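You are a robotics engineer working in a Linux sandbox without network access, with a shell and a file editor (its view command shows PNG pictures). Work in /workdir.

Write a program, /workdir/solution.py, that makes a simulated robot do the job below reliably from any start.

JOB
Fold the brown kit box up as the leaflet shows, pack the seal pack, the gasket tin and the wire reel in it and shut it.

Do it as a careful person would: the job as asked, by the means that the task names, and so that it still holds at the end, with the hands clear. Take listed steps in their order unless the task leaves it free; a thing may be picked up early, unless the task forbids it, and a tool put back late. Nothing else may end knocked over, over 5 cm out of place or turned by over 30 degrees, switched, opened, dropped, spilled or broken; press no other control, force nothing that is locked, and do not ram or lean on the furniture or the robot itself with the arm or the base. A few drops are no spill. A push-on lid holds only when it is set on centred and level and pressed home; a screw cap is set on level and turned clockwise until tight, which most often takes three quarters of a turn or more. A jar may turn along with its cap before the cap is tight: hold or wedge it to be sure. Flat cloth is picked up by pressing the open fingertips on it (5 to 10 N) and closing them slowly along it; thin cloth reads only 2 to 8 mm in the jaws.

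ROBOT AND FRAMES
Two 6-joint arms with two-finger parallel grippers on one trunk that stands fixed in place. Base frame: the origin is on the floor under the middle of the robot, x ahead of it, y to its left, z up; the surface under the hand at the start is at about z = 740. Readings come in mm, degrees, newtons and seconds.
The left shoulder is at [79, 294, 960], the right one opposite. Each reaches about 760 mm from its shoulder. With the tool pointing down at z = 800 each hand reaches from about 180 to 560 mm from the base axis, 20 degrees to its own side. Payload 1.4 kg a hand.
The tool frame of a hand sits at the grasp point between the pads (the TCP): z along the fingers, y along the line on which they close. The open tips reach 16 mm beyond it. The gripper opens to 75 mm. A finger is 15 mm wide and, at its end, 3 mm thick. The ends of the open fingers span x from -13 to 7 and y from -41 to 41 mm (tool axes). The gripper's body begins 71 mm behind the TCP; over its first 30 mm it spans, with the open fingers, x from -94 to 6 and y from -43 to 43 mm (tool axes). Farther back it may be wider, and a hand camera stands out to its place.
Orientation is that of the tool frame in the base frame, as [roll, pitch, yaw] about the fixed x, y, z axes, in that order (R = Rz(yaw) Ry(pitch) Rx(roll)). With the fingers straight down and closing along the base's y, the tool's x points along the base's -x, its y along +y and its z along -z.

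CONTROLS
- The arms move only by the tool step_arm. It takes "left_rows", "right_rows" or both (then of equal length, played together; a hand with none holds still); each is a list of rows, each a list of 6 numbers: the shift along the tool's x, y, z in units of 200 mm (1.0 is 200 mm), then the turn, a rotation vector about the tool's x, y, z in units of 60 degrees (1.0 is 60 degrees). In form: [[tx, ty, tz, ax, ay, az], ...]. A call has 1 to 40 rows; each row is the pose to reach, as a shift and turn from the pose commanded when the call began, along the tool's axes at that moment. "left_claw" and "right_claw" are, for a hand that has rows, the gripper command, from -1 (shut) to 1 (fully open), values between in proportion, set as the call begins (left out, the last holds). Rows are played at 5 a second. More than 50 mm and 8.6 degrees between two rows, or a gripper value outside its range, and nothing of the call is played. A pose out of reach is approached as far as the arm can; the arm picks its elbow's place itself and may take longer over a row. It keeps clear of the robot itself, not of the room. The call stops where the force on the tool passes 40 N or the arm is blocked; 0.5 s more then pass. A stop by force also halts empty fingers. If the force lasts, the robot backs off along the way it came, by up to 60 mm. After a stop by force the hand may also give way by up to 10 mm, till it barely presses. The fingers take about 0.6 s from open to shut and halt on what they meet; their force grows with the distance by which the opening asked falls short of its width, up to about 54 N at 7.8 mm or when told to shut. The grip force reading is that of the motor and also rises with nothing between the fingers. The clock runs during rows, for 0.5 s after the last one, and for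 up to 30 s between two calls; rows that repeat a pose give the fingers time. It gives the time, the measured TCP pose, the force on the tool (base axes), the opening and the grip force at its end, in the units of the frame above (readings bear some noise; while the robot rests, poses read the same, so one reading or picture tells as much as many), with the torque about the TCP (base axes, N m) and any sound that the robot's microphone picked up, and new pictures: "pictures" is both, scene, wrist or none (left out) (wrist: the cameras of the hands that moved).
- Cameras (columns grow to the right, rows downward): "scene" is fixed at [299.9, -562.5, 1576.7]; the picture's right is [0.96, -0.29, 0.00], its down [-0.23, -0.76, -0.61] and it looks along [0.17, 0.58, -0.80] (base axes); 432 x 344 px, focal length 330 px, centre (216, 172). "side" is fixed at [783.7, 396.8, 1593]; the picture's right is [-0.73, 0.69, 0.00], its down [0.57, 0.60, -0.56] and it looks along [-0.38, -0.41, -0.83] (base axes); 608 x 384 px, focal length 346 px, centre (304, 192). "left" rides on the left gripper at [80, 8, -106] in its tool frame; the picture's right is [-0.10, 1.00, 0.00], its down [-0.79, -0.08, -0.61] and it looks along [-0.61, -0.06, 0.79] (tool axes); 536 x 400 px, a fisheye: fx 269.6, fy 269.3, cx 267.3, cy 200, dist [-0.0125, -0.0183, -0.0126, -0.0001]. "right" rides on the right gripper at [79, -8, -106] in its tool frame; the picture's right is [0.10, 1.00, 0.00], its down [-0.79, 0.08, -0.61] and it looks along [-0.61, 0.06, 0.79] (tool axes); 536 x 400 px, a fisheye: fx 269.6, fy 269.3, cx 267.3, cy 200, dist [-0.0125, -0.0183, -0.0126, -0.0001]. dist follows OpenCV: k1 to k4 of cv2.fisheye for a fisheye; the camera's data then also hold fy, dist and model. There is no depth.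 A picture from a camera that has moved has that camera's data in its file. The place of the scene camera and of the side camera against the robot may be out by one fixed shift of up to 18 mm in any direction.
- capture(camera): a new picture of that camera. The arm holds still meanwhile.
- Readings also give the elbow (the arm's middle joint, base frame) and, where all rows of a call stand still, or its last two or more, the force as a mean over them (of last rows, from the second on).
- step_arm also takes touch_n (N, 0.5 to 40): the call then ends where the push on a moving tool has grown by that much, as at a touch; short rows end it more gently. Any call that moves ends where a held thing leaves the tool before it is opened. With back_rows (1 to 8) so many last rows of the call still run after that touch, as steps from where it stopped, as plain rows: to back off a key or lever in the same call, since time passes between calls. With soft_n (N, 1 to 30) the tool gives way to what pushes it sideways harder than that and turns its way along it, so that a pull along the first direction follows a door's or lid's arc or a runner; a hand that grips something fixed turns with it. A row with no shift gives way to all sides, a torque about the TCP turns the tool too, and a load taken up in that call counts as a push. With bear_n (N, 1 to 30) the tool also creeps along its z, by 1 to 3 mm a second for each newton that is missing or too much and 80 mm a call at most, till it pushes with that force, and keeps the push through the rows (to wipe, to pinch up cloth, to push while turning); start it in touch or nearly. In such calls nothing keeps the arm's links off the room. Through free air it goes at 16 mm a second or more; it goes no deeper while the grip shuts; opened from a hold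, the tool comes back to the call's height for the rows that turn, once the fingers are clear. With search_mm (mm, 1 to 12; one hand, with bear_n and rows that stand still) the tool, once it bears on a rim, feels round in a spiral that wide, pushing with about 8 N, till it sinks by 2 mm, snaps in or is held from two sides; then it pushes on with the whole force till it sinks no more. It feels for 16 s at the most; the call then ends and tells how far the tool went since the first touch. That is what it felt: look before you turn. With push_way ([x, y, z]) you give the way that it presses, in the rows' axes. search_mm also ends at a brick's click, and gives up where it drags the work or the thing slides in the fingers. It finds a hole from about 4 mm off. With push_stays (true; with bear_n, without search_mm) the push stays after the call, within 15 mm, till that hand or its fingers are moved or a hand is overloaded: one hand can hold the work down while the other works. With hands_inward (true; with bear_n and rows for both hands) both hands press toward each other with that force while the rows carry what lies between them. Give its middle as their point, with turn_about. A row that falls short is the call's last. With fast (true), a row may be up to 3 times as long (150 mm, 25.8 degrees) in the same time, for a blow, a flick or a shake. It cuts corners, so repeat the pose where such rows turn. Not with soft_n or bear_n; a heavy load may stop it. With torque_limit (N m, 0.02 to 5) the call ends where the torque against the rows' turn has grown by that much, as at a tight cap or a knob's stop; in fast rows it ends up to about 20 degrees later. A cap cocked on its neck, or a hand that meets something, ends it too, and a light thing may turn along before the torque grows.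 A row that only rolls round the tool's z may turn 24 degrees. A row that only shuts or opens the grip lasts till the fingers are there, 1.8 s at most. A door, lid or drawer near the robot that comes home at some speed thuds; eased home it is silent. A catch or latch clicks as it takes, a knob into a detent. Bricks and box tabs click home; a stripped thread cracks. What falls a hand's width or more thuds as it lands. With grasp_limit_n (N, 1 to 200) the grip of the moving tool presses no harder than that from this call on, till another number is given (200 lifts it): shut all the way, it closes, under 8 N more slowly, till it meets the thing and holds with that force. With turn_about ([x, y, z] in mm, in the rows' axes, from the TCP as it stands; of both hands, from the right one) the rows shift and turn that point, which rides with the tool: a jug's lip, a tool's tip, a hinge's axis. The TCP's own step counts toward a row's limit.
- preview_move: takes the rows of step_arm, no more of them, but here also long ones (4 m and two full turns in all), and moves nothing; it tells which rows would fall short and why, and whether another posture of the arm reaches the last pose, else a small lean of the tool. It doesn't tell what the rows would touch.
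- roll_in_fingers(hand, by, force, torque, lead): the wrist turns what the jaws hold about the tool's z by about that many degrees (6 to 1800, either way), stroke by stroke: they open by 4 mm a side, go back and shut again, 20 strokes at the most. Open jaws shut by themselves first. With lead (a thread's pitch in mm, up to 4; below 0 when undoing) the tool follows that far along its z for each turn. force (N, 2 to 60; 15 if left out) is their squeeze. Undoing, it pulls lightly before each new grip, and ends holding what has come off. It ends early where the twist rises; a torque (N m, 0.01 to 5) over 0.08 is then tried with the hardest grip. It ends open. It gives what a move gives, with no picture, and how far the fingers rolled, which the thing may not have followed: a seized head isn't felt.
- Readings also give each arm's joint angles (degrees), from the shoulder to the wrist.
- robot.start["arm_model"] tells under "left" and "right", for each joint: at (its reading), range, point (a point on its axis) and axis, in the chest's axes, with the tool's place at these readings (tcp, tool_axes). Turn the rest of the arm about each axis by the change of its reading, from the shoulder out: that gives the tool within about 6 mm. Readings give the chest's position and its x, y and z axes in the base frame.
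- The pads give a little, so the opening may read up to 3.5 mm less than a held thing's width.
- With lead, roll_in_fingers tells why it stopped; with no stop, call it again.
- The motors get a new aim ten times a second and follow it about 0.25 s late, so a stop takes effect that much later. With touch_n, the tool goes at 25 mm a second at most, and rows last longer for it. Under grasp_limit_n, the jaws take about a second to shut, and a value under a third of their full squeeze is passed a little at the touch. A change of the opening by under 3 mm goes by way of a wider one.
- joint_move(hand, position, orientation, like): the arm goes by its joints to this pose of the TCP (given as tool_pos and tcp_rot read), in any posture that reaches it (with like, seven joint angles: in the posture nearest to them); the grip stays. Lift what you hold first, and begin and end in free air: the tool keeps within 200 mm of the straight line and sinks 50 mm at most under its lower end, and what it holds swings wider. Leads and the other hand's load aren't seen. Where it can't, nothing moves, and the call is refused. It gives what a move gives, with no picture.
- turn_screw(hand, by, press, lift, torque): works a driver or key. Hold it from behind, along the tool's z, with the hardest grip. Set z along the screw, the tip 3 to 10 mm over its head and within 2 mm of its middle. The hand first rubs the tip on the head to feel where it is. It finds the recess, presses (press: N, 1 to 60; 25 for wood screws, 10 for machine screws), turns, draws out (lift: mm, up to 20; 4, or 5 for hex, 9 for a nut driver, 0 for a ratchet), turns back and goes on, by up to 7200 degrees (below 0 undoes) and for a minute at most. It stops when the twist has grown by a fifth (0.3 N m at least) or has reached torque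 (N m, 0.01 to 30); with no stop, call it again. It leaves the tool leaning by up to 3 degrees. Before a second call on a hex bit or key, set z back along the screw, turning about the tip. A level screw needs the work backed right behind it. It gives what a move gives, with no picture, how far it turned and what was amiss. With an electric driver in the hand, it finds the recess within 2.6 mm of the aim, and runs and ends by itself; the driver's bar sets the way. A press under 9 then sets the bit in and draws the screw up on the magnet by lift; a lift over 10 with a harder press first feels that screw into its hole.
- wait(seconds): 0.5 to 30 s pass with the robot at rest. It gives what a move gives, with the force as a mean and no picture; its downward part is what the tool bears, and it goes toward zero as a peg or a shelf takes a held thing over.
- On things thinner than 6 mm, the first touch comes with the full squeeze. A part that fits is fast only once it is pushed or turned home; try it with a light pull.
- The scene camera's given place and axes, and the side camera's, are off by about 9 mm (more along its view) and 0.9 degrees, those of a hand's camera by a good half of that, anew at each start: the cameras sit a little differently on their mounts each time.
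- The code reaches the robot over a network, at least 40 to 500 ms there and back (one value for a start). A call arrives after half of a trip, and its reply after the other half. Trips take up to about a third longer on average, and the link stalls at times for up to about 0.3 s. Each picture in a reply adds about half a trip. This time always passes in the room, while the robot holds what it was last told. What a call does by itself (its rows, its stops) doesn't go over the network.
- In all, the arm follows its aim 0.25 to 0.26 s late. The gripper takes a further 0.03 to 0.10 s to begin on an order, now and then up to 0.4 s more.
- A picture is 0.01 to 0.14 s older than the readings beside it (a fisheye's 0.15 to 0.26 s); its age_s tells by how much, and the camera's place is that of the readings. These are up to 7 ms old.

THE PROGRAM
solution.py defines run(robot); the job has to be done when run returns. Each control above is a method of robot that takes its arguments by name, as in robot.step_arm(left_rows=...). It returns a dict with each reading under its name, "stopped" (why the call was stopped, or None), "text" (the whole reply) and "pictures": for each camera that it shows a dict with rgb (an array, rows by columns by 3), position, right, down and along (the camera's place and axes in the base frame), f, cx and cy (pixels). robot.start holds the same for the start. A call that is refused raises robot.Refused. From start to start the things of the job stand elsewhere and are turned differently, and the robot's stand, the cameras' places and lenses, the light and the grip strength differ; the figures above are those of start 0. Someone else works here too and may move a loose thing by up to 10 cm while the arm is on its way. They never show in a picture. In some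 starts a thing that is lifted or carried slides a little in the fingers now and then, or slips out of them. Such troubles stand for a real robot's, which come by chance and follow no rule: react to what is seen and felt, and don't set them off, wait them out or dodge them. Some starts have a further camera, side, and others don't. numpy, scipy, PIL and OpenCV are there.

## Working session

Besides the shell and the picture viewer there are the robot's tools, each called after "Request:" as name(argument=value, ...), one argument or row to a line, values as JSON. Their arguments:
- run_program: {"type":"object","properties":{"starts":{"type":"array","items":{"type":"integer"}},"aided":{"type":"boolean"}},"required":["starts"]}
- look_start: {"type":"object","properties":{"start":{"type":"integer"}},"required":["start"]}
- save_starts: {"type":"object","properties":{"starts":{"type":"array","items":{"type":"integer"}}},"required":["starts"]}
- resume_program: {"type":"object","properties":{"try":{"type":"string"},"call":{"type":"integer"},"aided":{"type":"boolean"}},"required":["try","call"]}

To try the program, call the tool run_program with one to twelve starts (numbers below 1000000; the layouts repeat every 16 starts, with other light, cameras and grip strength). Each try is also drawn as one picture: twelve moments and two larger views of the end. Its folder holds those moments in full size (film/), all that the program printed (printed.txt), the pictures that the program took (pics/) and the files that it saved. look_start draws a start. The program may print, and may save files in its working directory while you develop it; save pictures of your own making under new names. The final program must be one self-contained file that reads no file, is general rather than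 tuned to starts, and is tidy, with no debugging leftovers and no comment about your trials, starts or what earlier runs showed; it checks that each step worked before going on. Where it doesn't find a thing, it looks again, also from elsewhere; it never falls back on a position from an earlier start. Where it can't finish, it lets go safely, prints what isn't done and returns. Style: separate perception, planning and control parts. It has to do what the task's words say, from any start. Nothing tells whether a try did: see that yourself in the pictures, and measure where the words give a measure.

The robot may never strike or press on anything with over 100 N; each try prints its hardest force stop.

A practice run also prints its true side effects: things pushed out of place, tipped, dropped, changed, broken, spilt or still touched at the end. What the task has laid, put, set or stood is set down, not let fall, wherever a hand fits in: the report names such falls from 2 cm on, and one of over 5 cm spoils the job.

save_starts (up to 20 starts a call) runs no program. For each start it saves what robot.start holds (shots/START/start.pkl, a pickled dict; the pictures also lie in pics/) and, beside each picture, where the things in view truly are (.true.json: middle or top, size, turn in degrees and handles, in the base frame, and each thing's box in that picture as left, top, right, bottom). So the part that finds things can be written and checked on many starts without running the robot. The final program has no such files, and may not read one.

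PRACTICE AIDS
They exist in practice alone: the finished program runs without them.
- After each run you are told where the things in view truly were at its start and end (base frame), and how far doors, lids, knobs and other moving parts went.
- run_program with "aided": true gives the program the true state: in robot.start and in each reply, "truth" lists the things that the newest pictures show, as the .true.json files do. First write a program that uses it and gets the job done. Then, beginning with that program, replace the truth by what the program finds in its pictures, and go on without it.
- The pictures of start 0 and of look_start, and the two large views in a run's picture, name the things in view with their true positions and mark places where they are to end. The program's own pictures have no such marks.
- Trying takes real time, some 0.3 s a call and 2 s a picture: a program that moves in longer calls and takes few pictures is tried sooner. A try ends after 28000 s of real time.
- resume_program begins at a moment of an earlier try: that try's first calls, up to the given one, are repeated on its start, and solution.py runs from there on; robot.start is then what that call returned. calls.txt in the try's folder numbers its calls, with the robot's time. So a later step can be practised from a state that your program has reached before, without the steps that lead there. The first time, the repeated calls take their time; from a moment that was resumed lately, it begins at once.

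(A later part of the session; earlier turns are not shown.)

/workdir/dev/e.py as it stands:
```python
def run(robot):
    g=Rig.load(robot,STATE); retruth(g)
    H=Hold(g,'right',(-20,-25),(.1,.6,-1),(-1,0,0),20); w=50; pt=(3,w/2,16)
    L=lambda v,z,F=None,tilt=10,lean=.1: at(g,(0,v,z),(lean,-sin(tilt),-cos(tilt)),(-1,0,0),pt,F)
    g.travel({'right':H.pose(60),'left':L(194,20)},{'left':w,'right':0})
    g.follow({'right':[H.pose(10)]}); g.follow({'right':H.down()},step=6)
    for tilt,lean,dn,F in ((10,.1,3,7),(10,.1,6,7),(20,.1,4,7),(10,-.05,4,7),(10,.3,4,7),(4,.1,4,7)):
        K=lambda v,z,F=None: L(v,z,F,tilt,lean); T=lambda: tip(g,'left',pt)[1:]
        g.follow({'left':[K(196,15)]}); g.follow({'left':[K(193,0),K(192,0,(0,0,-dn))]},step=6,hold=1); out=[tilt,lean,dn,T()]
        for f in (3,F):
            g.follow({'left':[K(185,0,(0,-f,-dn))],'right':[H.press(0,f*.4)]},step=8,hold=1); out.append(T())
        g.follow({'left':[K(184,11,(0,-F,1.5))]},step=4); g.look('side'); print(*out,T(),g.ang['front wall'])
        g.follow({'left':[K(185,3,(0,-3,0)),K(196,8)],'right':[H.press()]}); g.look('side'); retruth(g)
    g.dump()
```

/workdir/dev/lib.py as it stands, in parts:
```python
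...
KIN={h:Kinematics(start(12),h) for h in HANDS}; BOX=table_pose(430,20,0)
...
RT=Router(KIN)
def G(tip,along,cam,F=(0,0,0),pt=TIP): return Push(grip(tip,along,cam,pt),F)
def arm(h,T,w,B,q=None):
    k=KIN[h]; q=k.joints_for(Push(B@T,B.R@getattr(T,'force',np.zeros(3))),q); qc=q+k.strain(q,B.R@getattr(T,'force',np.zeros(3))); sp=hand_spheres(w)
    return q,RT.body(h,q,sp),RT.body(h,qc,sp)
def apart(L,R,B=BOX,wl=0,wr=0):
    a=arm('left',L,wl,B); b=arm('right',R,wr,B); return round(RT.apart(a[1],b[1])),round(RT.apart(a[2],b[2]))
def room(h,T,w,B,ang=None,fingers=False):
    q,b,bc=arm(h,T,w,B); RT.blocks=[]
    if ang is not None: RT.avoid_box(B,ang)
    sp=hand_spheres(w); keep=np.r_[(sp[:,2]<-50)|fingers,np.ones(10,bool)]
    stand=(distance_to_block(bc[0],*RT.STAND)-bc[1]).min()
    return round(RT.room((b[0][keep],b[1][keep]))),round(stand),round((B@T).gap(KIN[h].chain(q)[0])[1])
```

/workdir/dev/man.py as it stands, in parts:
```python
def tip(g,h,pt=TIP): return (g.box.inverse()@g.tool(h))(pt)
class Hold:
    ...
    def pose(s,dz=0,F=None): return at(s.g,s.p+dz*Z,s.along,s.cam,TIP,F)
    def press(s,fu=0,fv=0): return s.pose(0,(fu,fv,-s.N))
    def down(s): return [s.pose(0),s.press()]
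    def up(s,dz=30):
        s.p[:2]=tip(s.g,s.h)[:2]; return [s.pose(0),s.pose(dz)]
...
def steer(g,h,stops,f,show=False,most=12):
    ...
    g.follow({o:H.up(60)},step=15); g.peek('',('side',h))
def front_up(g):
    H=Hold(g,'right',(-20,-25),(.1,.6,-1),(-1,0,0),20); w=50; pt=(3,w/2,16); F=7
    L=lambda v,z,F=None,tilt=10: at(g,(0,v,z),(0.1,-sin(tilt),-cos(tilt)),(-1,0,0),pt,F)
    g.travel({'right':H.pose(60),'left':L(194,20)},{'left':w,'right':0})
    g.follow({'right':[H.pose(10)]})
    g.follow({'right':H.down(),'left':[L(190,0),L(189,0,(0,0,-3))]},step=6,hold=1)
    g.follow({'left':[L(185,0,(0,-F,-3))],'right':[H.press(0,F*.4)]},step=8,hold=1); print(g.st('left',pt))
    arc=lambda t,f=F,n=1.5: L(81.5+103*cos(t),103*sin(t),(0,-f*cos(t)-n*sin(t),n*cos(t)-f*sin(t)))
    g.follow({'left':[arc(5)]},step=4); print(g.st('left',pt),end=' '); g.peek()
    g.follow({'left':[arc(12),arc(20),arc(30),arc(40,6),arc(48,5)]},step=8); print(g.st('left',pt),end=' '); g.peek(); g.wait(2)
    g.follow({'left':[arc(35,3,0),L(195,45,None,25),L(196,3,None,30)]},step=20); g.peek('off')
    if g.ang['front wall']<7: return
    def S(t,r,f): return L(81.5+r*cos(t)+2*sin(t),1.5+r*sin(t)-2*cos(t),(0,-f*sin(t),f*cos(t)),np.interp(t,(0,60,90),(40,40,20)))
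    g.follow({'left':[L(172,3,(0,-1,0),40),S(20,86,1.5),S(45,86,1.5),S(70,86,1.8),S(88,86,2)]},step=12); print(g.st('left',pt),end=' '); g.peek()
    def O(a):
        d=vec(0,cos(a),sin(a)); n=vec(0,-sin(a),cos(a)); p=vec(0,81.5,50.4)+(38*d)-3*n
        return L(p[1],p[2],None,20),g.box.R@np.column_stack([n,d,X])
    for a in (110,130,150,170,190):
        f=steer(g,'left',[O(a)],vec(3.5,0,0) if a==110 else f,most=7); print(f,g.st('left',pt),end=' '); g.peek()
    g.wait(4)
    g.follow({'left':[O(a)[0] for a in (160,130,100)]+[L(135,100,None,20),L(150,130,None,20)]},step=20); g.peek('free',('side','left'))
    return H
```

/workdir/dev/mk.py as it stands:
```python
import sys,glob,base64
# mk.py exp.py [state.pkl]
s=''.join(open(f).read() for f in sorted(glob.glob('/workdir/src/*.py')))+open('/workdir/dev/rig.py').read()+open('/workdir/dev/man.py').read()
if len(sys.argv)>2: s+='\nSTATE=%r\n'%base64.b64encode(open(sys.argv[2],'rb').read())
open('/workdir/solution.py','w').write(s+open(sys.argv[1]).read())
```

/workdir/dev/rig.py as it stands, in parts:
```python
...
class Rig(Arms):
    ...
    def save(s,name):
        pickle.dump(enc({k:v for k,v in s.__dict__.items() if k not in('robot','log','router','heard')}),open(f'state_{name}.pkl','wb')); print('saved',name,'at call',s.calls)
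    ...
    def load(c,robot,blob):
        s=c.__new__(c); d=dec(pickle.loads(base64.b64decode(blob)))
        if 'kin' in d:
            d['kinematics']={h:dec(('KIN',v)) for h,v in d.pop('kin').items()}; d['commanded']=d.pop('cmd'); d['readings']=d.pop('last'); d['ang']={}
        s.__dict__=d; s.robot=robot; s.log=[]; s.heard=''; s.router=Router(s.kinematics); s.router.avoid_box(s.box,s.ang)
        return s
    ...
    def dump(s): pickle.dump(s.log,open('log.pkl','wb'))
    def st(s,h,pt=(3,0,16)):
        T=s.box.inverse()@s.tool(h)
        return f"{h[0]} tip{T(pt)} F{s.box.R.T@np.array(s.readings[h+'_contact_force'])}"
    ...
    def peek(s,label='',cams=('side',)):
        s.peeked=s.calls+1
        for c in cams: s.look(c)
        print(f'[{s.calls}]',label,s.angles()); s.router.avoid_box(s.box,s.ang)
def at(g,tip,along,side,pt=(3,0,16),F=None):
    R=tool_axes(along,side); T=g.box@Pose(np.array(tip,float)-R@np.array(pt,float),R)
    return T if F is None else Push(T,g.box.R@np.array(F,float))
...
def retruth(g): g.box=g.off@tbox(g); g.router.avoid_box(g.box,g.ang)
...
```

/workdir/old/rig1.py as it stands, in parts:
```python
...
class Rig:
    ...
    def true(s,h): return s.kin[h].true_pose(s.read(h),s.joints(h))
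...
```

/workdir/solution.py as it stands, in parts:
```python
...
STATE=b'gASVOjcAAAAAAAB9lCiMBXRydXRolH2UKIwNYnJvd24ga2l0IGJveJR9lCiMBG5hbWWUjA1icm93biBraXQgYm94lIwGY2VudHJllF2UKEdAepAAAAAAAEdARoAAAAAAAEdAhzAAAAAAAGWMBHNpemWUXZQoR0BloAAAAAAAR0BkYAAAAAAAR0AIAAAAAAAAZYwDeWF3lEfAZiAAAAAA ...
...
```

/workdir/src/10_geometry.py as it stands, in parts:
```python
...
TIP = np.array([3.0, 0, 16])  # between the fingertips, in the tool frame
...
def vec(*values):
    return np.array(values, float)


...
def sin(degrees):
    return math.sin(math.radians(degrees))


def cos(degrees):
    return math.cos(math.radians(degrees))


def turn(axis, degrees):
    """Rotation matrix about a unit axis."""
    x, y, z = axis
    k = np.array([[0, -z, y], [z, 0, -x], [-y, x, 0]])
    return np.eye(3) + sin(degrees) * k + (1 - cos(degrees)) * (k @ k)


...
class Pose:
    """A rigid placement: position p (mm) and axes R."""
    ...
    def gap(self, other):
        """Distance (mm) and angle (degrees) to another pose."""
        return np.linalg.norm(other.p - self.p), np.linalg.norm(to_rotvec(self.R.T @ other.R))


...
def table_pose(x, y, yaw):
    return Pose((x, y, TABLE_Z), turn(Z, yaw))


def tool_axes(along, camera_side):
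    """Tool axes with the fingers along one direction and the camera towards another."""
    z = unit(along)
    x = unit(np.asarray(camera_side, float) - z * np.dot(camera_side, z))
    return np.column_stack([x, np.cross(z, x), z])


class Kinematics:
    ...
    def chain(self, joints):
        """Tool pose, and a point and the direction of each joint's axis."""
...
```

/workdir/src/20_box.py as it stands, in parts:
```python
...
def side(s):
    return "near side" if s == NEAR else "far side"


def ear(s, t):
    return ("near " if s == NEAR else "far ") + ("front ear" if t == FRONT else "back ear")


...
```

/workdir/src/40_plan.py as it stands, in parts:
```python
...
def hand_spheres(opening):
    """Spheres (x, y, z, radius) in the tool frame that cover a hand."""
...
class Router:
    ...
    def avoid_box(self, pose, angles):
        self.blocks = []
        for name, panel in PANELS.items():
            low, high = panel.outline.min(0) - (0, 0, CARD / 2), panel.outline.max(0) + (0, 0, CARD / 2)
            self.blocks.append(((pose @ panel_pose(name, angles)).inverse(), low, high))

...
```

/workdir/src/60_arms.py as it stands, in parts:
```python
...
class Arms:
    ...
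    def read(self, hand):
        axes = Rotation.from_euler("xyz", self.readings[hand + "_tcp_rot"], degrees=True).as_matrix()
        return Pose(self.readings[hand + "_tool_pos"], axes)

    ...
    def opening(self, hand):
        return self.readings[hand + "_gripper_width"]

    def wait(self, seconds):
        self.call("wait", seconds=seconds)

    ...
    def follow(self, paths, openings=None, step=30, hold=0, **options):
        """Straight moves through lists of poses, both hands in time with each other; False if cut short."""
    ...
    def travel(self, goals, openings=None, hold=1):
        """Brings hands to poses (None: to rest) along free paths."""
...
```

```bash
cd /workdir && cat src/35_flat.py; cat old/rig1.py | sed -n 1,200p | grep -n "def calibration" -A40; cat dev/mont.py; ls runs/033_start12 runs/033_start12/film; cat runs/033_start12/printed.txt
```

```text
HALF=[(0,-323.5),(64,-323.5),(77,-283.5),None,(82,-275.8),(121.7,-260.7),(121.7,-183.5),(112.5,-164.7),(103.5,-151.9),(94.7,-143.6),(84,-138.2),
      None,(89,-135.5),(123,-135.5),(133.3,-114),(133.3,-78),None,(135.5,-78),(135.5,78),None,(133.5,78),(133.5,117.5),(123,137.3),(89,137.3),None,(83.5,137),(80.5,184.5),(65,184.5),None,(64,187.3),(30,187.3),None,(29,184.5),(0,184.5)]
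def outline(step=6):
    P=[];N=[]
    for a,b in zip(HALF[:-1],HALF[1:]):
        if a is None or b is None: continue
        a=np.array(a,float); b=np.array(b,float); L=np.linalg.norm(b-a)
        d=(b-a)/L; n=np.array([d[1],-d[0]])
        for t in np.linspace(3,L-3,max(2,int(L/step))):
            for m in (1,-1): P.append((a+d*t)*[m,1]); N.append(n*[m,1])
    return np.c_[np.array(P),np.full(len(P),3.)],np.c_[np.array(N),np.zeros(len(P))]
def flat_edges(cam,pose,reach):
    P,N=outline()
    im=cam.rgb; ch=im[...,0]-im[...,2]; lum=im.mean(-1)
    uv=cam.project(P,pose); T=np.cross(N,Z); t=cam.project(P+T,pose)-uv; t/=np.linalg.norm(t,axis=1)[:,None]+1e-9
    n=np.c_[t[:,1],-t[:,0]]; n*=np.sign(((cam.project(P+N,pose)-uv)*n).sum(1))[:,None]
    s=np.arange(-reach-4,reach+4.01,.5); pts=uv[:,None]+s[None,:,None]*n[:,None]
    prof=sum(sample(ch,pts+k*t[:,None]) for k in (-1.5,0,1.5))/3; L=sample(lum,pts)
    g=-gaussian_filter1d(prof,2,axis=1,order=1); g[:,:8]=0; g[:,-9:]=0
    i=g.argmax(1).clip(8,len(s)-10); r=np.arange(len(P)); a,b,c=g[r,i-1],g[r,i],g[r,i+1]
    off=s[i]+.5*np.clip(.5*(a-c)/(a-2*b+c-1e-6),-1,1)
    ok=(b>3)&(L[r,i+8]>.7*L[r,i-8])&(prof[r,i-8]-prof[r,i+8]>20)&cam.sees(uv)
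    return P[ok],(uv+off[:,None]*n)[ok],n[ok]
def fit_flat(cam,pose):
    for reach in (30,20,12,8,4,3,3):
        P,e,n=flat_edges(cam,pose,reach)
        if len(P)<30: return None
        f=lambda d: np.r_[((cam.project(P,pose@small_pose(d))-e)*n).sum(1),d[:3]/10,d[3:]/3]
        r=least_squares(f,np.zeros(6),loss='cauchy',f_scale=reach/4); pose=pose@small_pose(r.x)
    good=np.abs(r.fun[:-6])<1.2
    if good.sum()<50 or good.mean()<.75: return None
    return pose,P[good],e[good],n[good]
def calibrate(kins,views,blank):
    """views: (hand, posture, cam). blank: x,y,yaw"""
    data=[]
    for h,post,cam in views:
        f=fit_flat(cam,table_pose(*blank).inverse()@kins[h].camera_pose(post))
        if f is None: print('bad view',h); continue
        pose,P,e,n=f
        g=lambda d: ((cam.project(P,pose@small_pose(d))-e)*n).sum(1)
        J=np.array([(g(d*.01)-g(d*0))/.01 for d in np.eye(6)]).T
        cov=np.linalg.inv(J.T@J/1.2**2+np.eye(6)*1e-3)
        A=np.zeros((6,6)); A[:3,:3]=np.eye(3)*.4; A[3:,3:]=np.eye(3)*.08
        data.append((h,post,pose,np.linalg.cholesky(np.linalg.inv(cov+A@A)).T))
    n=len(Kinematics.SPREAD)
    def f(y):
        B=table_pose(*(blank+y[-3:]*[20,20,5])).inverse(); E={h:y[i*n:i*n+n]*Kinematics.SPREAD for i,h in enumerate(HANDS)}; out=[y]
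        for h,post,pose,W in data:
            d=pose.inverse()@B@kins[h].camera_pose(post,E[h]); out.append(W@np.r_[d.p,to_rotvec(d.R)])
        return np.concatenate(out)
    r=least_squares(f,np.zeros(2*n+3),loss='soft_l1',f_scale=2,max_nfev=15)
    for i,h in enumerate(HANDS): kins[h].errors=r.x[i*n:i*n+n]*Kinematics.SPREAD
    print('calib',len(data),'rms',np.sqrt(np.mean(r.fun[2*n+3:]**2)).round(2))
    return blank+r.x[-3:]*[20,20,5]

82:def calibration(g):
83-    b=g.truth['brown kit box']; blank=vec(b['centre'][0],b['centre'][1],(b['yaw'])%360-180); B=table_pose(*blank); views=[]
84-    for k,(u,v,z,lu,lv,yaw) in enumerate([(-60,130,200,.2,.1,0),(-40,90,130,.1,.6,-50),(20,90,110,.4,.5,-10),(-90,90,110,.1,.2,30),(-80,70,90,-.1,.9,-70),(-50,110,160,.1,.1,-70)]):
85-        tg={}
86-        for h,sg in (('left',1),('right',-1)):
87-            tg[h]=Pose(B((u,sg*v-(0 if sg>0 else 60),z)),tool_axes(B.R@vec(lu,-sg*lv,-1),B.R@turn(Z,sg*yaw)@-X))
88-        g.go(tg,hold=2,speed=48,spin=8.5)
89-        for h in HANDS: views.append((h,g.kin[h].posture(g.read(h),g.joints(h)),g.cap(h)))
90-    blank=calibrate(g.kin,views,blank); g.box=table_pose(*blank); print(blank)
91-    for h in HANDS:
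92-        k=g.kin[h]; k.tool_in_camera=locate_tool([v[2] for v in views if v[0]==h],k.mount); print(h,k.tool_in_camera.inverse().p-k.mount.p,k.errors[18:21],k.errors[:6],k.errors[12:18])
93-def at(g,tip,along,side,pt=(0,0,16),F=None):
94-    R=tool_axes(along,side); T=g.box@Pose(np.array(tip,float)-R@np.array(pt,float),R)
95-    if F is not None: T.force=g.box.R@np.array(F,float)
96-    return T
97-def retruth(g):
98-    """aided: follow the box by the change of its true place"""
99-    b=g.truth['brown kit box']; now=table_pose(b['centre'][0],b['centre'][1],b['yaw']%360-180)
100-    g.box=g.off@now
101-def setoff(g):
102-    b=g.truth['brown kit box']; g.off=g.box@table_pose(b['centre'][0],b['centre'][1],b['yaw']%360-180).inverse()
103-def pause(g,s): g.calls+=1; g.note(g.robot.wait(seconds=s))
104-def tru(g,n): return g.truth['brown kit box '+n]['now']
import sys
from PIL import Image
# usage: mont.py out cols scale files... (file may have :x0,y0,x1,y1)
out,cols,sc=sys.argv[1],int(sys.argv[2]),float(sys.argv[3]); ims=[]
for f in sys.argv[4:]:
    f,*c=f.split(':'); im=Image.open(f).convert('RGB')
    if c: im=im.crop(tuple(map(int,c[0].split(','))))
    ims.append(im.resize((int(im.width*sc),int(im.height*sc)),Image.LANCZOS))
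W=max(i.width for i in ims); H=max(i.height for i in ims)
M=Image.new('RGB',(W*cols,H*((len(ims)+cols-1)//cols)))
for i,im in enumerate(ims): M.paste(im,((i%cols)*W,(i//cols)*H))
M.save(out)
runs/033_start12:
calls.txt
film
film.png
log.pkl
pics
printed.txt
solution.py

runs/033_start12/film:
00_329s.png
01_329s.png
02_347s.png
03_347s.png
04_347s.png
05_365s.png
06_365s.png
07_385s.png
08_385s.png
09_385s.png
10_401s.png
11_401s.png
10 0.1 3 [194.3   2.9] [182.1   3.1] [180.6   3.6] [179.7  10.1] 2.7
10 0.1 6 [194.8   2.6] [191.8   2.7] [189.    3.2] [179.5  10.6] 3.5
20 0.1 4 [194.    3.2] [190.9   3.8] [181.    3.8] [179.9  10.7] 3.2
10 -0.05 4 [194.    3.2] [191.9   3.4] [180.9   3.6] [180.3  10.1] 3.6
10 0.3 4 [194.4   3.1] [192.2   3.1] [180.9   3.6] [179.8  10.3] 3.6
4 0.1 4 [194.7   2.9] [190.6   3. ] [180.7   2.9] [179.9  10.3] 3.4
```

View /workdir/start0/pics/000_scene.png

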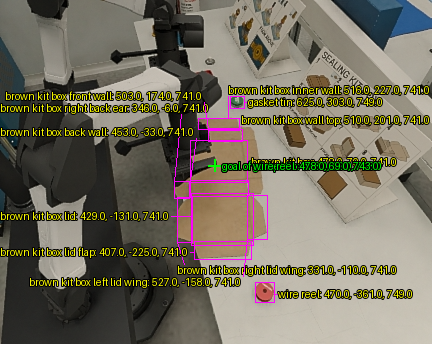

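View /workdir/runs/033_start12/film.png

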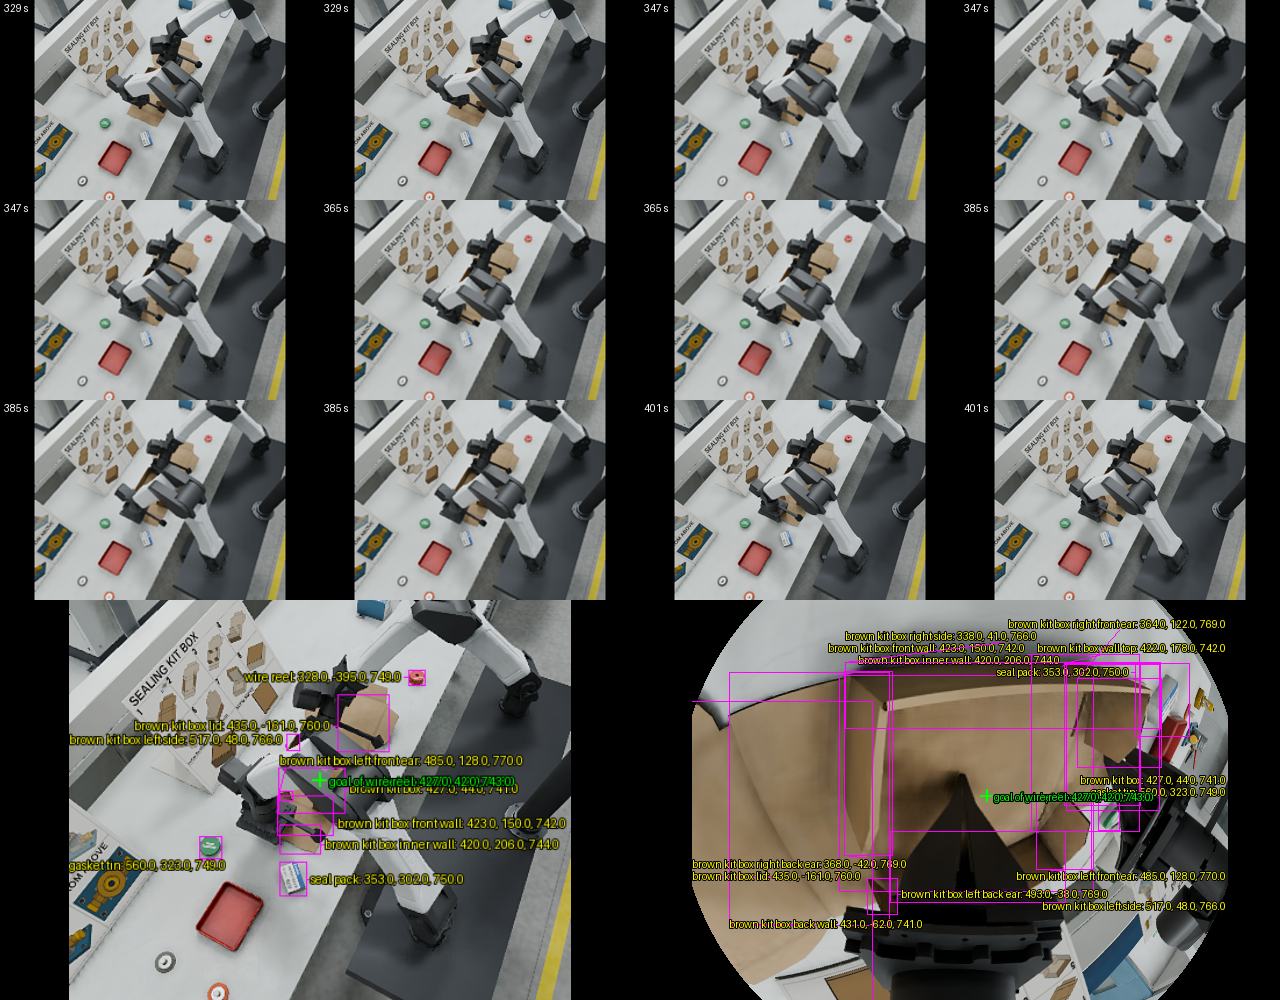

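```bash
cd /workdir && python3 - <<'E'
import json,pickle
d=json.load(open('shots/12/pics/000_scene.true.json')) if False else None
import glob
print(glob.glob('shots/12/*')+glob.glob('shots/12/pics/*'))
E
ls runs/031_start12 runs/031_start12/pics | head -60
```

```text
['shots/12/start.pkl', 'shots/12/pics', 'shots/12/pics/000_scene.png', 'shots/12/pics/000_left.json', 'shots/12/pics/000_left.png', 'shots/12/pics/000_side.true.json', 'shots/12/pics/000_scene.json', 'shots/12/pics/000_scene.true.json', 'shots/12/pics/000_right.true.json', 'shots/12/pics/000_right.png', 'shots/12/pics/000_left.true.json', 'shots/12/pics/000_side.json', 'shots/12/pics/000_right.json', 'shots/12/pics/000_side.png']
runs/031_start12:
calls.txt
film
film.png
log.pkl
pics
printed.txt
solution.py
state_a.pkl
state_b.pkl

runs/031_start12/pics:
173_left.json
173_left.png
177_side.json
177_side.png
180_side.json
180_side.png
183_side.json
183_side.png
188_side.json
188_side.png
192_side.json
192_side.png
194_side.json
194_side.png
198_side.json
198_side.png
202_side.json
202_side.png
205_side.json
205_side.png
206_left.json
206_left.png
210_side.json
210_side.png
213_side.json
213_side.png
216_side.json
216_side.png
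220_side.json
220_side.png
225_side.json
225_side.png
227_side.json
227_side.png
230_side.json
230_side.png
235_side.json
235_side.png
237_side.json
237_side.png
238_right.json
238_right.png
```

```bash
cd /workdir && python3 - <<'E'
s=open('dev/man.py').read()
i=s.index('def front_up(g):')
s=s[:i]+'''def front_up(g):
    H=Hold(g,'right',(-20,-25),(.1,.6,-1),(-1,0,0),20); w=50; pt=(3,w/2,16); F=7; o=vec(0,0,0)
    L=lambda v,z,F=None,tilt=10: at(g,o+(0,v,z),(0.1,-sin(tilt),-cos(tilt)),(-1,0,0),pt,F)
    g.travel({'right':H.pose(60),'left':L(196,20)},{'left':w,'right':0})
    g.follow({'right':[H.pose(10)]})
    g.follow({'right':H.down(),'left':[L(193,0),L(192,0,(0,0,-3))]},step=6,hold=1)
    g.follow({'left':[L(185,0,(0,-F,-3))],'right':[H.press(0,F*.4)]},step=8,hold=1); print(g.st('left',pt))
    o[1:]=tip(g,'left',pt)[1:]-(184.5,0)
    arc=lambda t,f=F,n=1.5: L(81.5+103*cos(t),103*sin(t),(0,-f*cos(t)-n*sin(t),n*cos(t)-f*sin(t)))
    g.follow({'left':[arc(5)]},step=4); print(g.st('left',pt),end=' '); g.peek()
    g.follow({'left':[arc(12),arc(20),arc(30),arc(40,6),arc(48,5)]},step=8); print(g.st('left',pt),end=' '); g.peek(); g.wait(2)
    g.follow({'left':[arc(35,3,0),L(195,45,None,25),L(196,3,None,30)]},step=20); g.peek('off')
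    if g.ang['front wall']<7: return
    def S(t,r,f): return L(81.5+r*cos(t)+2*sin(t),1.5+r*sin(t)-2*cos(t),(0,-f*sin(t),f*cos(t)),np.interp(t,(0,60,90),(40,40,20)))
    g.follow({'left':[L(172,3,(0,-1,0),40),S(20,86,1.5),S(45,86,1.5),S(70,86,1.8),S(88,86,2)]},step=12); print(g.st('left',pt),end=' '); g.peek()
    def O(a):
        d=vec(0,cos(a),sin(a)); n=vec(0,-sin(a),cos(a)); p=vec(0,81.5,50.4)+(38*d)-3*n
        return L(p[1],p[2],None,20),g.box.R@np.column_stack([n,d,X])
    for a in (110,130,150,170,190):
        f=steer(g,'left',[O(a)],vec(3.5,0,0) if a==110 else f,most=7); print(f,g.st('left',pt),end=' '); g.peek()
    g.wait(4)
    g.follow({'left':[O(a)[0] for a in (160,130,100)]+[L(135,100,None,20),L(150,130,None,20)]},step=20); g.peek('free',('side','left'))
    return H
'''
open('dev/man.py','w').write(s)
open('dev/e.py','w').write('''def run(robot):
    g=Rig.load(robot,STATE); retruth(g)
    H=front_up(g)
    if H: g.follow({'right':H.up(60)},step=15); g.peek('',('side','left','right')); g.save('a')
    g.dump()
''')
E
python3 dev/mk.py dev/e.py runs/031_start12/state_b.pkl
```

```text
(no output)
```

Request:
resume_program(
  try="031_start12",
  call=199,
  aided=true,
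)

```text
start 12: the program ran to its end; ended at 353 s after 11 calls; force stops 0; side effects: kit box is still touched; picture: runs/034_start12/film.png
truly, at the start (base frame, mm): brown kit box middle [424.0, 27.0, 741.0], turned -175.0 degrees; seal pack middle [353.0, 302.0, 750.0], turned 137.0 degrees; brown kit box inside top [425.0, 25.0, 743.0], turned -175.0 degrees; gasket tin middle [560.0, 323.0, 749.0], turned 17.0 degrees; wire reel middle [328.0, -395.0, 749.0], turned -145.0 degrees; brown kit box right back ear middle [322.0, -88.0, 741.0], turned to 0.0 degrees (shut 90.0, open 0.0); brown kit box right side middle [314.0, 18.0, 741.0], turned to 0.0 degrees (shut 90.0, open 0.0); diaphragm middle [370.0, 575.0, 751.0], turned -90.0 degrees; brown kit box right lid wing middle [341.0, -191.0, 741.0], turned to 0.0 degrees (shut 90.0, open 0.0); scrap tray middle [430.0, 435.0, 752.0], turned -90.0 degrees; brown kit box back wall middle [433.0, -79.0, 741.0], turned to -0.0 degrees (shut 90.0, open 0.0); ring nut middle [325.0, 670.0, 748.0], turned -90.0 degrees; brown kit box right front ear middle [305.0, 125.0, 741.0], turned to -0.0 degrees (shut 90.0, open 0.0); brown kit box lid middle [441.0, -180.0, 741.0], turned to 0.0 degrees (shut 90.0, open 0.0); brown kit box front wall middle [416.0, 133.0, 741.0], turned to -0.0 degrees (shut 90.0, open 0.0); torn diaphragm middle [500.0, 575.0, 751.0], turned -90.0 degrees
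truly, at the end (base frame, mm): brown kit box middle [427.0, 45.0, 741.0], turned -178.0 degrees; seal pack middle [353.0, 302.0, 750.0], turned 137.0 degrees; brown kit box inside top [427.0, 43.0, 743.0], turned -178.0 degrees; gasket tin middle [560.0, 323.0, 749.0], turned 17.0 degrees; wire reel middle [328.0, -395.0, 749.0], turned -145.0 degrees; brown kit box inner wall middle [420.0, 206.0, 742.0], turned to -0.0 degrees (shut 90.0, open 0.0); brown kit box wall top middle [421.0, 179.0, 742.0], turned to -0.2 degrees (shut 90.0, open 0.0); brown kit box right back ear middle [368.0, -42.0, 769.0], turned to 77.8 degrees (shut 90.0, open 0.0); brown kit box front wall middle [423.0, 151.0, 742.0], turned to 0.5 degrees (shut 90.0, open 0.0); brown kit box right side middle [338.0, 41.0, 766.0], turned to 84.0 degrees (shut 90.0, open 0.0); brown kit box back wall middle [431.0, -62.0, 741.0], turned to 0.1 degrees (shut 90.0, open 0.0); brown kit box left back ear middle [493.0, -37.0, 769.0], turned to 77.0 degrees (shut 90.0, open 0.0); brown kit box left side middle [517.0, 48.0, 766.0], turned to 82.4 degrees (shut 90.0, open 0.0); brown kit box left front ear middle [484.0, 128.0, 770.0], turned to 83.7 degrees (shut 90.0, open 0.0); brown kit box right front ear middle [364.0, 123.0, 769.0], turned to 85.2 degrees (shut 90.0, open 0.0); brown kit box lid middle [435.0, -160.0, 760.0], turned to 13.8 degrees (shut 90.0, open 0.0)
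truly, parts that move: brown kit box right back ear turns from 90 (shut) to 0 (open) degrees: 0 at the start, 0 to 77.8 on the way, 77.8 at the end; brown kit box right side turns from 90 (shut) to 0 (open) degrees: 0 at the start, 0 to 84 on the way, 84 at the end; brown kit box right lid wing turns from 90 (shut) to 0 (open) degrees: 0 at the start, 0 to 0 on the way, -0 at the end; brown kit box back wall turns from 90 (shut) to 0 (open) degrees: -0 at the start, -1.1 to 0.1 on the way, 0.1 at the end; brown kit box right front ear turns from 90 (shut) to 0 (open) degrees: -0 at the start, -0 to 85.2 on the way, 85.2 at the end; brown kit box lid turns from 90 (shut) to 0 (open) degrees: 0 at the start, 0 to 13.8 on the way, 13.8 at the end; brown kit box front wall turns from 90 (shut) to 0 (open) degrees: -0 at the start, -0 to 3 on the way, 0.5 at the end; brown kit box wall top turns from 90 (shut) to 0 (open) degrees: 0.2 at the start, -0.2 to 1.3 on the way, -0.2 at the end
l tip[  1.4 180.4   3.3] F[0.  6.4 4.4]
l tip[  1.7 179.4  11.3] F[-0.3  6.8 -0.3] [205]  FW=3 box427,45,2
l tip[ -1.6 128.   74.2] F[-1.5  0.4 -0.1] [207]  LID=14 box427,45,2
[210] off  box427,45,2
```

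```bash
cd /workdir
cat > /tmp/a.py <<'E'
exec(open('/workdir/dev/lib.py').read())
ang={side(1):85,side(-1):85,'lid':14,'flap':17}
for s in(1,-1):
  for t in(1,-1): ang[ear(s,t)]=82
def tipb(a): 
    R=turn(X,-a); c=vec(0,81.5,0); return Pose(c-R@c,R)
for x in (420,475):
  B=table_pose(x,35,0)
  L=G((0,112,3),(.08,-.6,-1),(-1,0,0),(0,0,-16))
  for s in (-1,1):
   for lv,share in ((.2,0),(.2,.5),(.5,1),(0,0),(.4,.5)):
    out=[]
    for a in (0,20,38):
        p=tipb(a)((s*88.5,-35,28)); R=turn(X,-a*share)@tool_axes((.1 if s<0 else .2,lv,-1),(0,-1,0))
        T=Pose(p-R@TIP,R)
        q,b,bc=arm('right',T,0,B); RT.avoid_box(B@tipb(a),ang); sp=hand_spheres(0); keep=np.r_[(sp[:,2]<-30),np.ones(10,bool)]
        out.append((round(RT.room((b[0][keep],b[1][keep]))),round((B@T).gap(KIN['right'].chain(q)[0])[1]),apart(L,T,B)[1]))
    print(x,s,lv,share,out)
E
python3 /tmp/a.py
```

```text
420 -1 0.2 0 [(29, 0, 120), (23, 0, 104), (13, 0, 78)]
420 -1 0.2 0.5 [(29, 0, 120), (27, 0, 70), (24, 0, 17)]
420 -1 0.5 1 [(25, 0, 149), (25, 0, 87), (25, 0, 10)]
420 -1 0 0 [(29, 0, 87), (27, 0, 66), (20, 0, 39)]
420 -1 0.4 0.5 [(27, 0, 140), (23, 0, 106), (18, 0, 48)]
420 1 0.2 0 [(29, 0, 99), (24, 0, 103), (10, 1, 82)]
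420 1 0.2 0.5 [(29, 0, 99), (27, 3, 88), (18, 13, 65)]
420 1 0.5 1 [(26, 0, 130), (26, 0, 94), (19, 16, 60)]
420 1 0 0 [(29, 0, 78), (27, 4, 87), (15, 9, 70)]
420 1 0.4 0.5 [(27, 0, 120), (24, 0, 103), (13, 7, 75)]
475 -1 0.2 0 [(29, 0, 123), (23, 0, 107), (13, 0, 83)]
475 -1 0.2 0.5 [(29, 0, 123), (27, 0, 72), (24, 0, 16)]
475 -1 0.5 1 [(25, 0, 152), (25, 0, 90), (25, 4, 12)]
475 -1 0 0 [(29, 0, 86), (27, 0, 67), (20, 0, 42)]
475 -1 0.4 0.5 [(27, 0, 143), (23, 0, 109), (18, 0, 52)]
475 1 0.2 0 [(29, 3, 107), (23, 6, 113), (-5, 11, 89)]
475 1 0.2 0.5 [(29, 3, 107), (27, 12, 102), (12, 21, 71)]
475 1 0.5 1 [(26, 0, 135), (24, 9, 108), (13, 24, 66)]
475 1 0 0 [(30, 9, 91), (27, 13, 101), (8, 17, 78)]
475 1 0.4 0.5 [(27, 0, 125), (22, 6, 114), (7, 16, 81)]
```

```bash
cd /workdir && python3 - <<'E'
s=open('dev/man.py').read()
i=s.index('def front_up(g):')
s=s[:i]+'''def tip_box(g,top=36):
    H=Hold(g,'left',(0,110),(.08,-.6,-1),(-1,0,0),18)
    def P(a,dz=0,F=0):
        R=turn(X,-a); c=vec(0,81.5,1.5); p=c+R@(vec(-89,-35,28)-c)+dz*Z
        return at(g,p,turn(X,-a*.2)@vec(.1,.2,-1),(0,-1,0),TIP,F*R@Z)
    g.travel({'left':H.pose(25),'right':P(0,45)},{'left':0,'right':40})
    g.follow({'left':H.down(),'right':[P(0)]},step=10)
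    g.follow({'right':[P(0)]},{'right':1.5},hold=4); print(g.opening('right'))
    g.follow({'right':[P(a,0,1.5) for a in (5,12,20,28,top)]},step=12); g.wait(4); print(g.st('right'),end=' '); g.peek('top')
    g.follow({'right':[P(a) for a in (24,12)]+[P(0,0,-2)]},step=15); g.peek('down')
    g.follow({'right':[P(0)]},{'right':40},hold=2); g.follow({'right':[P(0,50)]}); g.peek('open')
    g.follow({'left':H.up(50)},step=12); g.peek('free',('side','left')); retruth(g)
def front_up(g):
    H=Hold(g,'right',(-20,-25),(.1,.6,-1),(-1,0,0),20); w=50; pt=(3,w/2,16); o=vec(0,0,0)
    L=lambda v,z,F=None,tilt=10: at(g,o+(0,v,z),(0.1,-sin(tilt),-cos(tilt)),(-1,0,0),pt,F)
    g.travel({'right':H.pose(60),'left':L(200,40,None,30)},{'left':w,'right':0})
    g.follow({'right':[H.pose(10)]})
    g.follow({'right':H.down(),'left':[L(198,3,None,35)]},step=6,hold=1); g.peek('in')
    def S(t,r,f): return L(81.5+r*cos(t)+2*sin(t),1.5+r*sin(t)-2*cos(t),(0,-f*sin(t),f*cos(t)),np.interp(t,(0,60,90),(40,40,20)))
    g.follow({'left':[L(172,3,(0,-1,0),40),S(20,86,1.5),S(45,86,1.5),S(70,86,1.8),S(88,86,2)]},step=12); print(g.st('left',pt),end=' '); g.peek()
    def O(a):
        d=vec(0,cos(a),sin(a)); n=vec(0,-sin(a),cos(a)); p=vec(0,81.5,50.4)+(38*d)-3*n
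        return L(p[1],p[2],None,20),g.box.R@np.column_stack([n,d,X])
    for a in (110,130,150,170,190):
        f=steer(g,'left',[O(a)],vec(3.5,0,0) if a==110 else f,most=7); print(f,g.st('left',pt),end=' '); g.peek()
    g.wait(4)
    g.follow({'left':[O(a)[0] for a in (160,130,100)]+[L(135,100,None,20),L(150,130,None,20)]},step=20); g.peek('free',('side','left'))
    return H
'''
open('dev/man.py','w').write(s)
open('dev/e.py','w').write('''def run(robot):
    g=Rig.load(robot,STATE); retruth(g)
    tip_box(g); g.save('a')
    H=front_up(g)
    if H: g.follow({'right':H.up(60)},step=15); g.peek('',('side','left','right')); g.save('b')
    g.dump()
''')
E
python3 dev/mk.py dev/e.py runs/031_start12/state_b.pkl
```

```text
(no output)
```

Request:
resume_program(
  try="031_start12",
  call=199,
  aided=true,
)

```text
start 12: the program ran to its end; ended at 397 s after 40 calls; force stops 0; side effects: none; picture: runs/035_start12/film.png
truly, at the start (base frame, mm): brown kit box middle [424.0, 27.0, 741.0], turned -175.0 degrees; seal pack middle [353.0, 302.0, 750.0], turned 137.0 degrees; brown kit box inside top [425.0, 25.0, 743.0], turned -175.0 degrees; gasket tin middle [560.0, 323.0, 749.0], turned 17.0 degrees; wire reel middle [328.0, -395.0, 749.0], turned -145.0 degrees; brown kit box right back ear middle [322.0, -88.0, 741.0], turned to 0.0 degrees (shut 90.0, open 0.0); brown kit box right side middle [314.0, 18.0, 741.0], turned to 0.0 degrees (shut 90.0, open 0.0); diaphragm middle [370.0, 575.0, 751.0], turned -90.0 degrees; brown kit box right lid wing middle [341.0, -191.0, 741.0], turned to 0.0 degrees (shut 90.0, open 0.0); scrap tray middle [430.0, 435.0, 752.0], turned -90.0 degrees; brown kit box back wall middle [433.0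, -79.0, 741.0], turned to -0.0 degrees (shut 90.0, open 0.0); ring nut middle [325.0, 670.0, 748.0], turned -90.0 degrees; brown kit box right front ear middle [305.0, 125.0, 741.0], turned to -0.0 degrees (shut 90.0, open 0.0); brown kit box lid middle [441.0, -180.0, 741.0], turned to 0.0 degrees (shut 90.0, open 0.0); brown kit box front wall middle [416.0, 133.0, 741.0], turned to -0.0 degrees (shut 90.0, open 0.0); torn diaphragm middle [500.0, 575.0, 751.0], turned -90.0 degrees
truly, at the end (base frame, mm): brown kit box middle [426.0, 45.0, 741.0], turned -178.0 degrees; seal pack middle [353.0, 302.0, 750.0], turned 137.0 degrees; brown kit box inside top [426.0, 43.0, 743.0], turned -178.0 degrees; gasket tin middle [560.0, 323.0, 749.0], turned 17.0 degrees; wire reel middle [328.0, -395.0, 749.0], turned -145.0 degrees; brown kit box right back ear middle [368.0, -42.0, 768.0], turned to 77.7 degrees (shut 90.0, open 0.0); brown kit box inner wall middle [422.0, 153.0, 811.0], turned to 14.1 degrees (shut 90.0, open 0.0); brown kit box right side middle [338.0, 41.0, 766.0], turned to 84.7 degrees (shut 90.0, open 0.0); brown kit box back wall middle [431.0, -61.0, 741.0], turned to -0.0 degrees (shut 90.0, open 0.0); brown kit box wall top middle [421.0, 157.0, 784.0], turned to 34.1 degrees (shut 90.0, open 0.0); brown kit box left back ear middle [493.0, -37.0, 769.0], turned to 76.9 degrees (shut 90.0, open 0.0); brown kit box left side middle [516.0, 49.0, 766.0], turned to 82.4 degrees (shut 90.0, open 0.0); brown kit box right front ear middle [363.0, 122.0, 769.0], turned to 87.2 degrees (shut 90.0, open 0.0); brown kit box front wall middle [422.0, 142.0, 761.0], turned to 52.0 degrees (shut 90.0, open 0.0); brown kit box left front ear middle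 [483.0, 128.0, 770.0], turned to 85.8 degrees (shut 90.0, open 0.0); brown kit box lid middle [435.0, -160.0, 760.0], turned to 13.8 degrees (shut 90.0, open 0.0)
truly, parts that move: brown kit box right back ear turns from 90 (shut) to 0 (open) degrees: 0 at the start, 0 to 77.8 on the way, 77.7 at the end; brown kit box right side turns from 90 (shut) to 0 (open) degrees: 0 at the start, 0 to 85.2 on the way, 84.7 at the end; brown kit box right lid wing turns from 90 (shut) to 0 (open) degrees: 0 at the start, 0 to 0 on the way, -0 at the end; brown kit box back wall turns from 90 (shut) to 0 (open) degrees: -0 at the start, -1.6 to 0.1 on the way, -0 at the end; brown kit box right front ear turns from 90 (shut) to 0 (open) degrees: -0 at the start, -0 to 108 on the way, 87.2 at the end; brown kit box lid turns from 90 (shut) to 0 (open) degrees: 0 at the start, 0 to 13.8 on the way, 13.8 at the end; brown kit box front wall turns from 90 (shut) to 0 (open) degrees: -0 at the start, -0.1 to 92.2 on the way, 52 at the end; brown kit box wall top turns from 90 (shut) to 0 (open) degrees: 0.2 at the start, 0.2 to 61.7 on the way, 34.1 at the end
2.8
r tip[-91.3  -0.1  84.7] F[-1.  -1.4 -3.1] [205] top nS=85 FW=30 BW=-2 box426,56,2 t30
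[207] down nS=84 box427,45,2
[210] open  box427,45,2
[213] free FW=6 box426,45,2
saved a at call 213
[217] in fS=82 box426,45,2
l tip[ 0.2 86.5 86.4] F[-2.7  2.7 -1.3] [219]  nFE=88 fFE=88 FW=82 WT=6 IW=5 box426,45,2
[ 3.4  0.1 -0. ] l tip[ 0.2 71.6 86.5] F[-2.3  2.4 -0.3] [221]  nFE=91 fFE=91 FW=91 WT=8 IW=6 box426,45,2
[ 5.  -0.1  0.1] l tip[ 0.  64.6 84.1] F[-0.2  3.9  4.3] [223]  fS=81 nFE=106 fFE=102 FW=92 WT=13 IW=10 box426,45,2
[6.6 0.1 0.3] l tip[ 0.2 53.9 76.1] F[-0.8  2.4  5.9] [225]  nFE=108 fFE=104 WT=35 IW=12 box426,45,2
[7.  0.7 0.4] l tip[ 0.4 48.3 63.1] F[-1.4  1.7  7. ] [227]  fS=83 nFE=104 WT=60 IW=13 box426,45,2
[6.1 3.4 0.8] l tip[ 0.5 46.8 56.6] F[-1.3  2.5  9.4] [231]  fS=84 nFE=103 IW=29 box426,45,2
[235] free nS=85 fS=82 nFE=87 fFE=86 FW=52 WT=34 IW=14 box426,45,2
[239]  LID=14 box426,45,2
saved b at call 239
```

```bash
cd /workdir && ls runs/035_start12/pics | tail -32 | grep png | tr '\n' ' '; cd runs/035_start12/pics; python3 ../../../dev/mont.py ../../../v/a.png 2 1.2 $(ls *_left.png | tail -2) $(ls *_right.png | tail -1) $(ls *_side.png | tail -1)
```

```text
249_side.png 252_side.png 254_side.png 255_left.png 260_side.png 262_side.png 264_side.png 266_side.png 268_side.png 270_side.png 274_side.png 278_side.png 279_left.png 281_side.png 282_left.png 283_right.png 
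```

View /workdir/v/a.png

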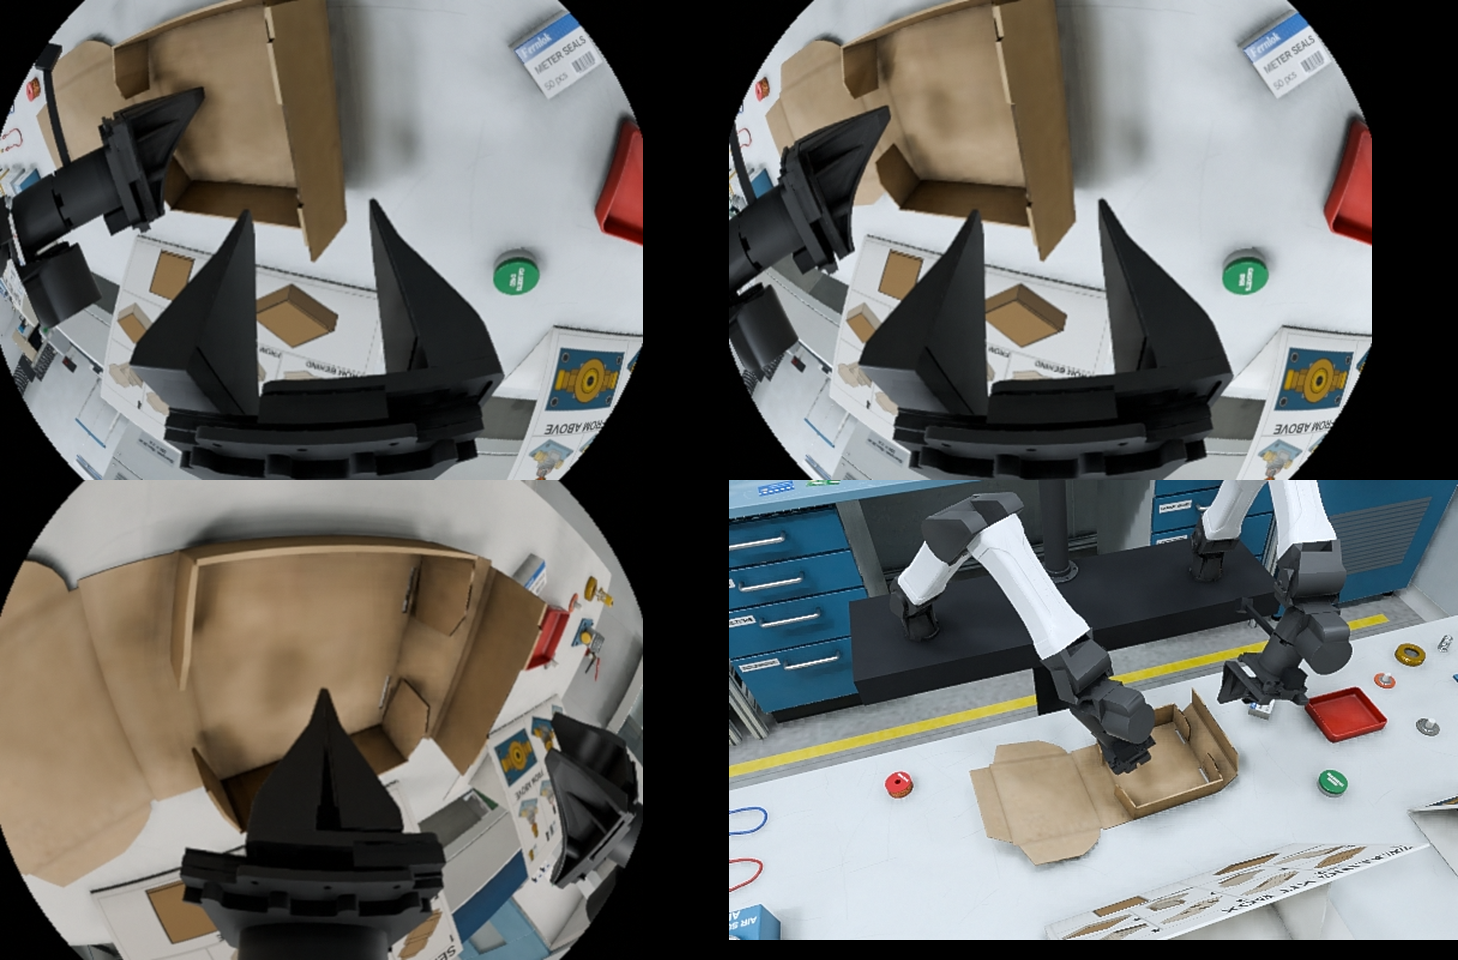

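```bash
cd /workdir
cat >> dev/man.py <<'E'
def roll_in(g):
    H=Hold(g,'right',(-20,-35),(.1,.62,-1),(-1,0,0),20); w=52; pt=(3,-w/2,16)
    L=lambda v,z,tilt,F=None: at(g,(0,v,z),(0.1,-sin(tilt),-cos(tilt)),(-1,0,0),pt,F and (0,)+F)
    g.travel({'right':H.pose(25),'left':L(130,80,28)},{'left':w,'right':0})
    g.follow({'right':H.down()},step=8)
    g.follow({'left':[L(108,84,28,(-1,0)),L(80,88,26,(-1.5,0)),L(52,82,22,(-2,-1))]},step=12); print(g.st('left',pt),end=' '); g.peek()
    for v,z,tilt,F in ((41,68,14,(-2,-4.5)),(37,53,6,(-.5,-6)),(36,40,0,(0,-6.5)),(36,28,0,(1,-6.5)),(38,16,0,(3,-4))):
        g.follow({'left':[L(v,z,tilt,F)]},step=6,hold=1); print(g.st('left',pt),end=' '); g.peek()
    C=lambda v,z: at(g,(0,v,z),(.1,0,-1),(-1,0,0))
    g.follow({'left':[C(78,15)]},{'left':0},step=2,hold=6,grasp_limit_n=25); print(g.st('left'),g.opening('left'),end=' '); g.peek('shut')
    g.follow({'left':[C(78,15)]},{'left':30},hold=2,grasp_limit_n=200); g.follow({'left':[C(78,80)]}); g.peek('free',('side','left'))
    return H
E
cat > dev/e.py <<'E'
def run(robot):
    g=Rig.load(robot,STATE); retruth(g)
    H=roll_in(g)
    g.follow({'right':H.up(60)},step=15); g.peek('',('side','left','right')); g.save('b')
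    g.dump()
E
python3 dev/mk.py dev/e.py runs/035_start12/state_b.pkl
```

```text
(no output)
```

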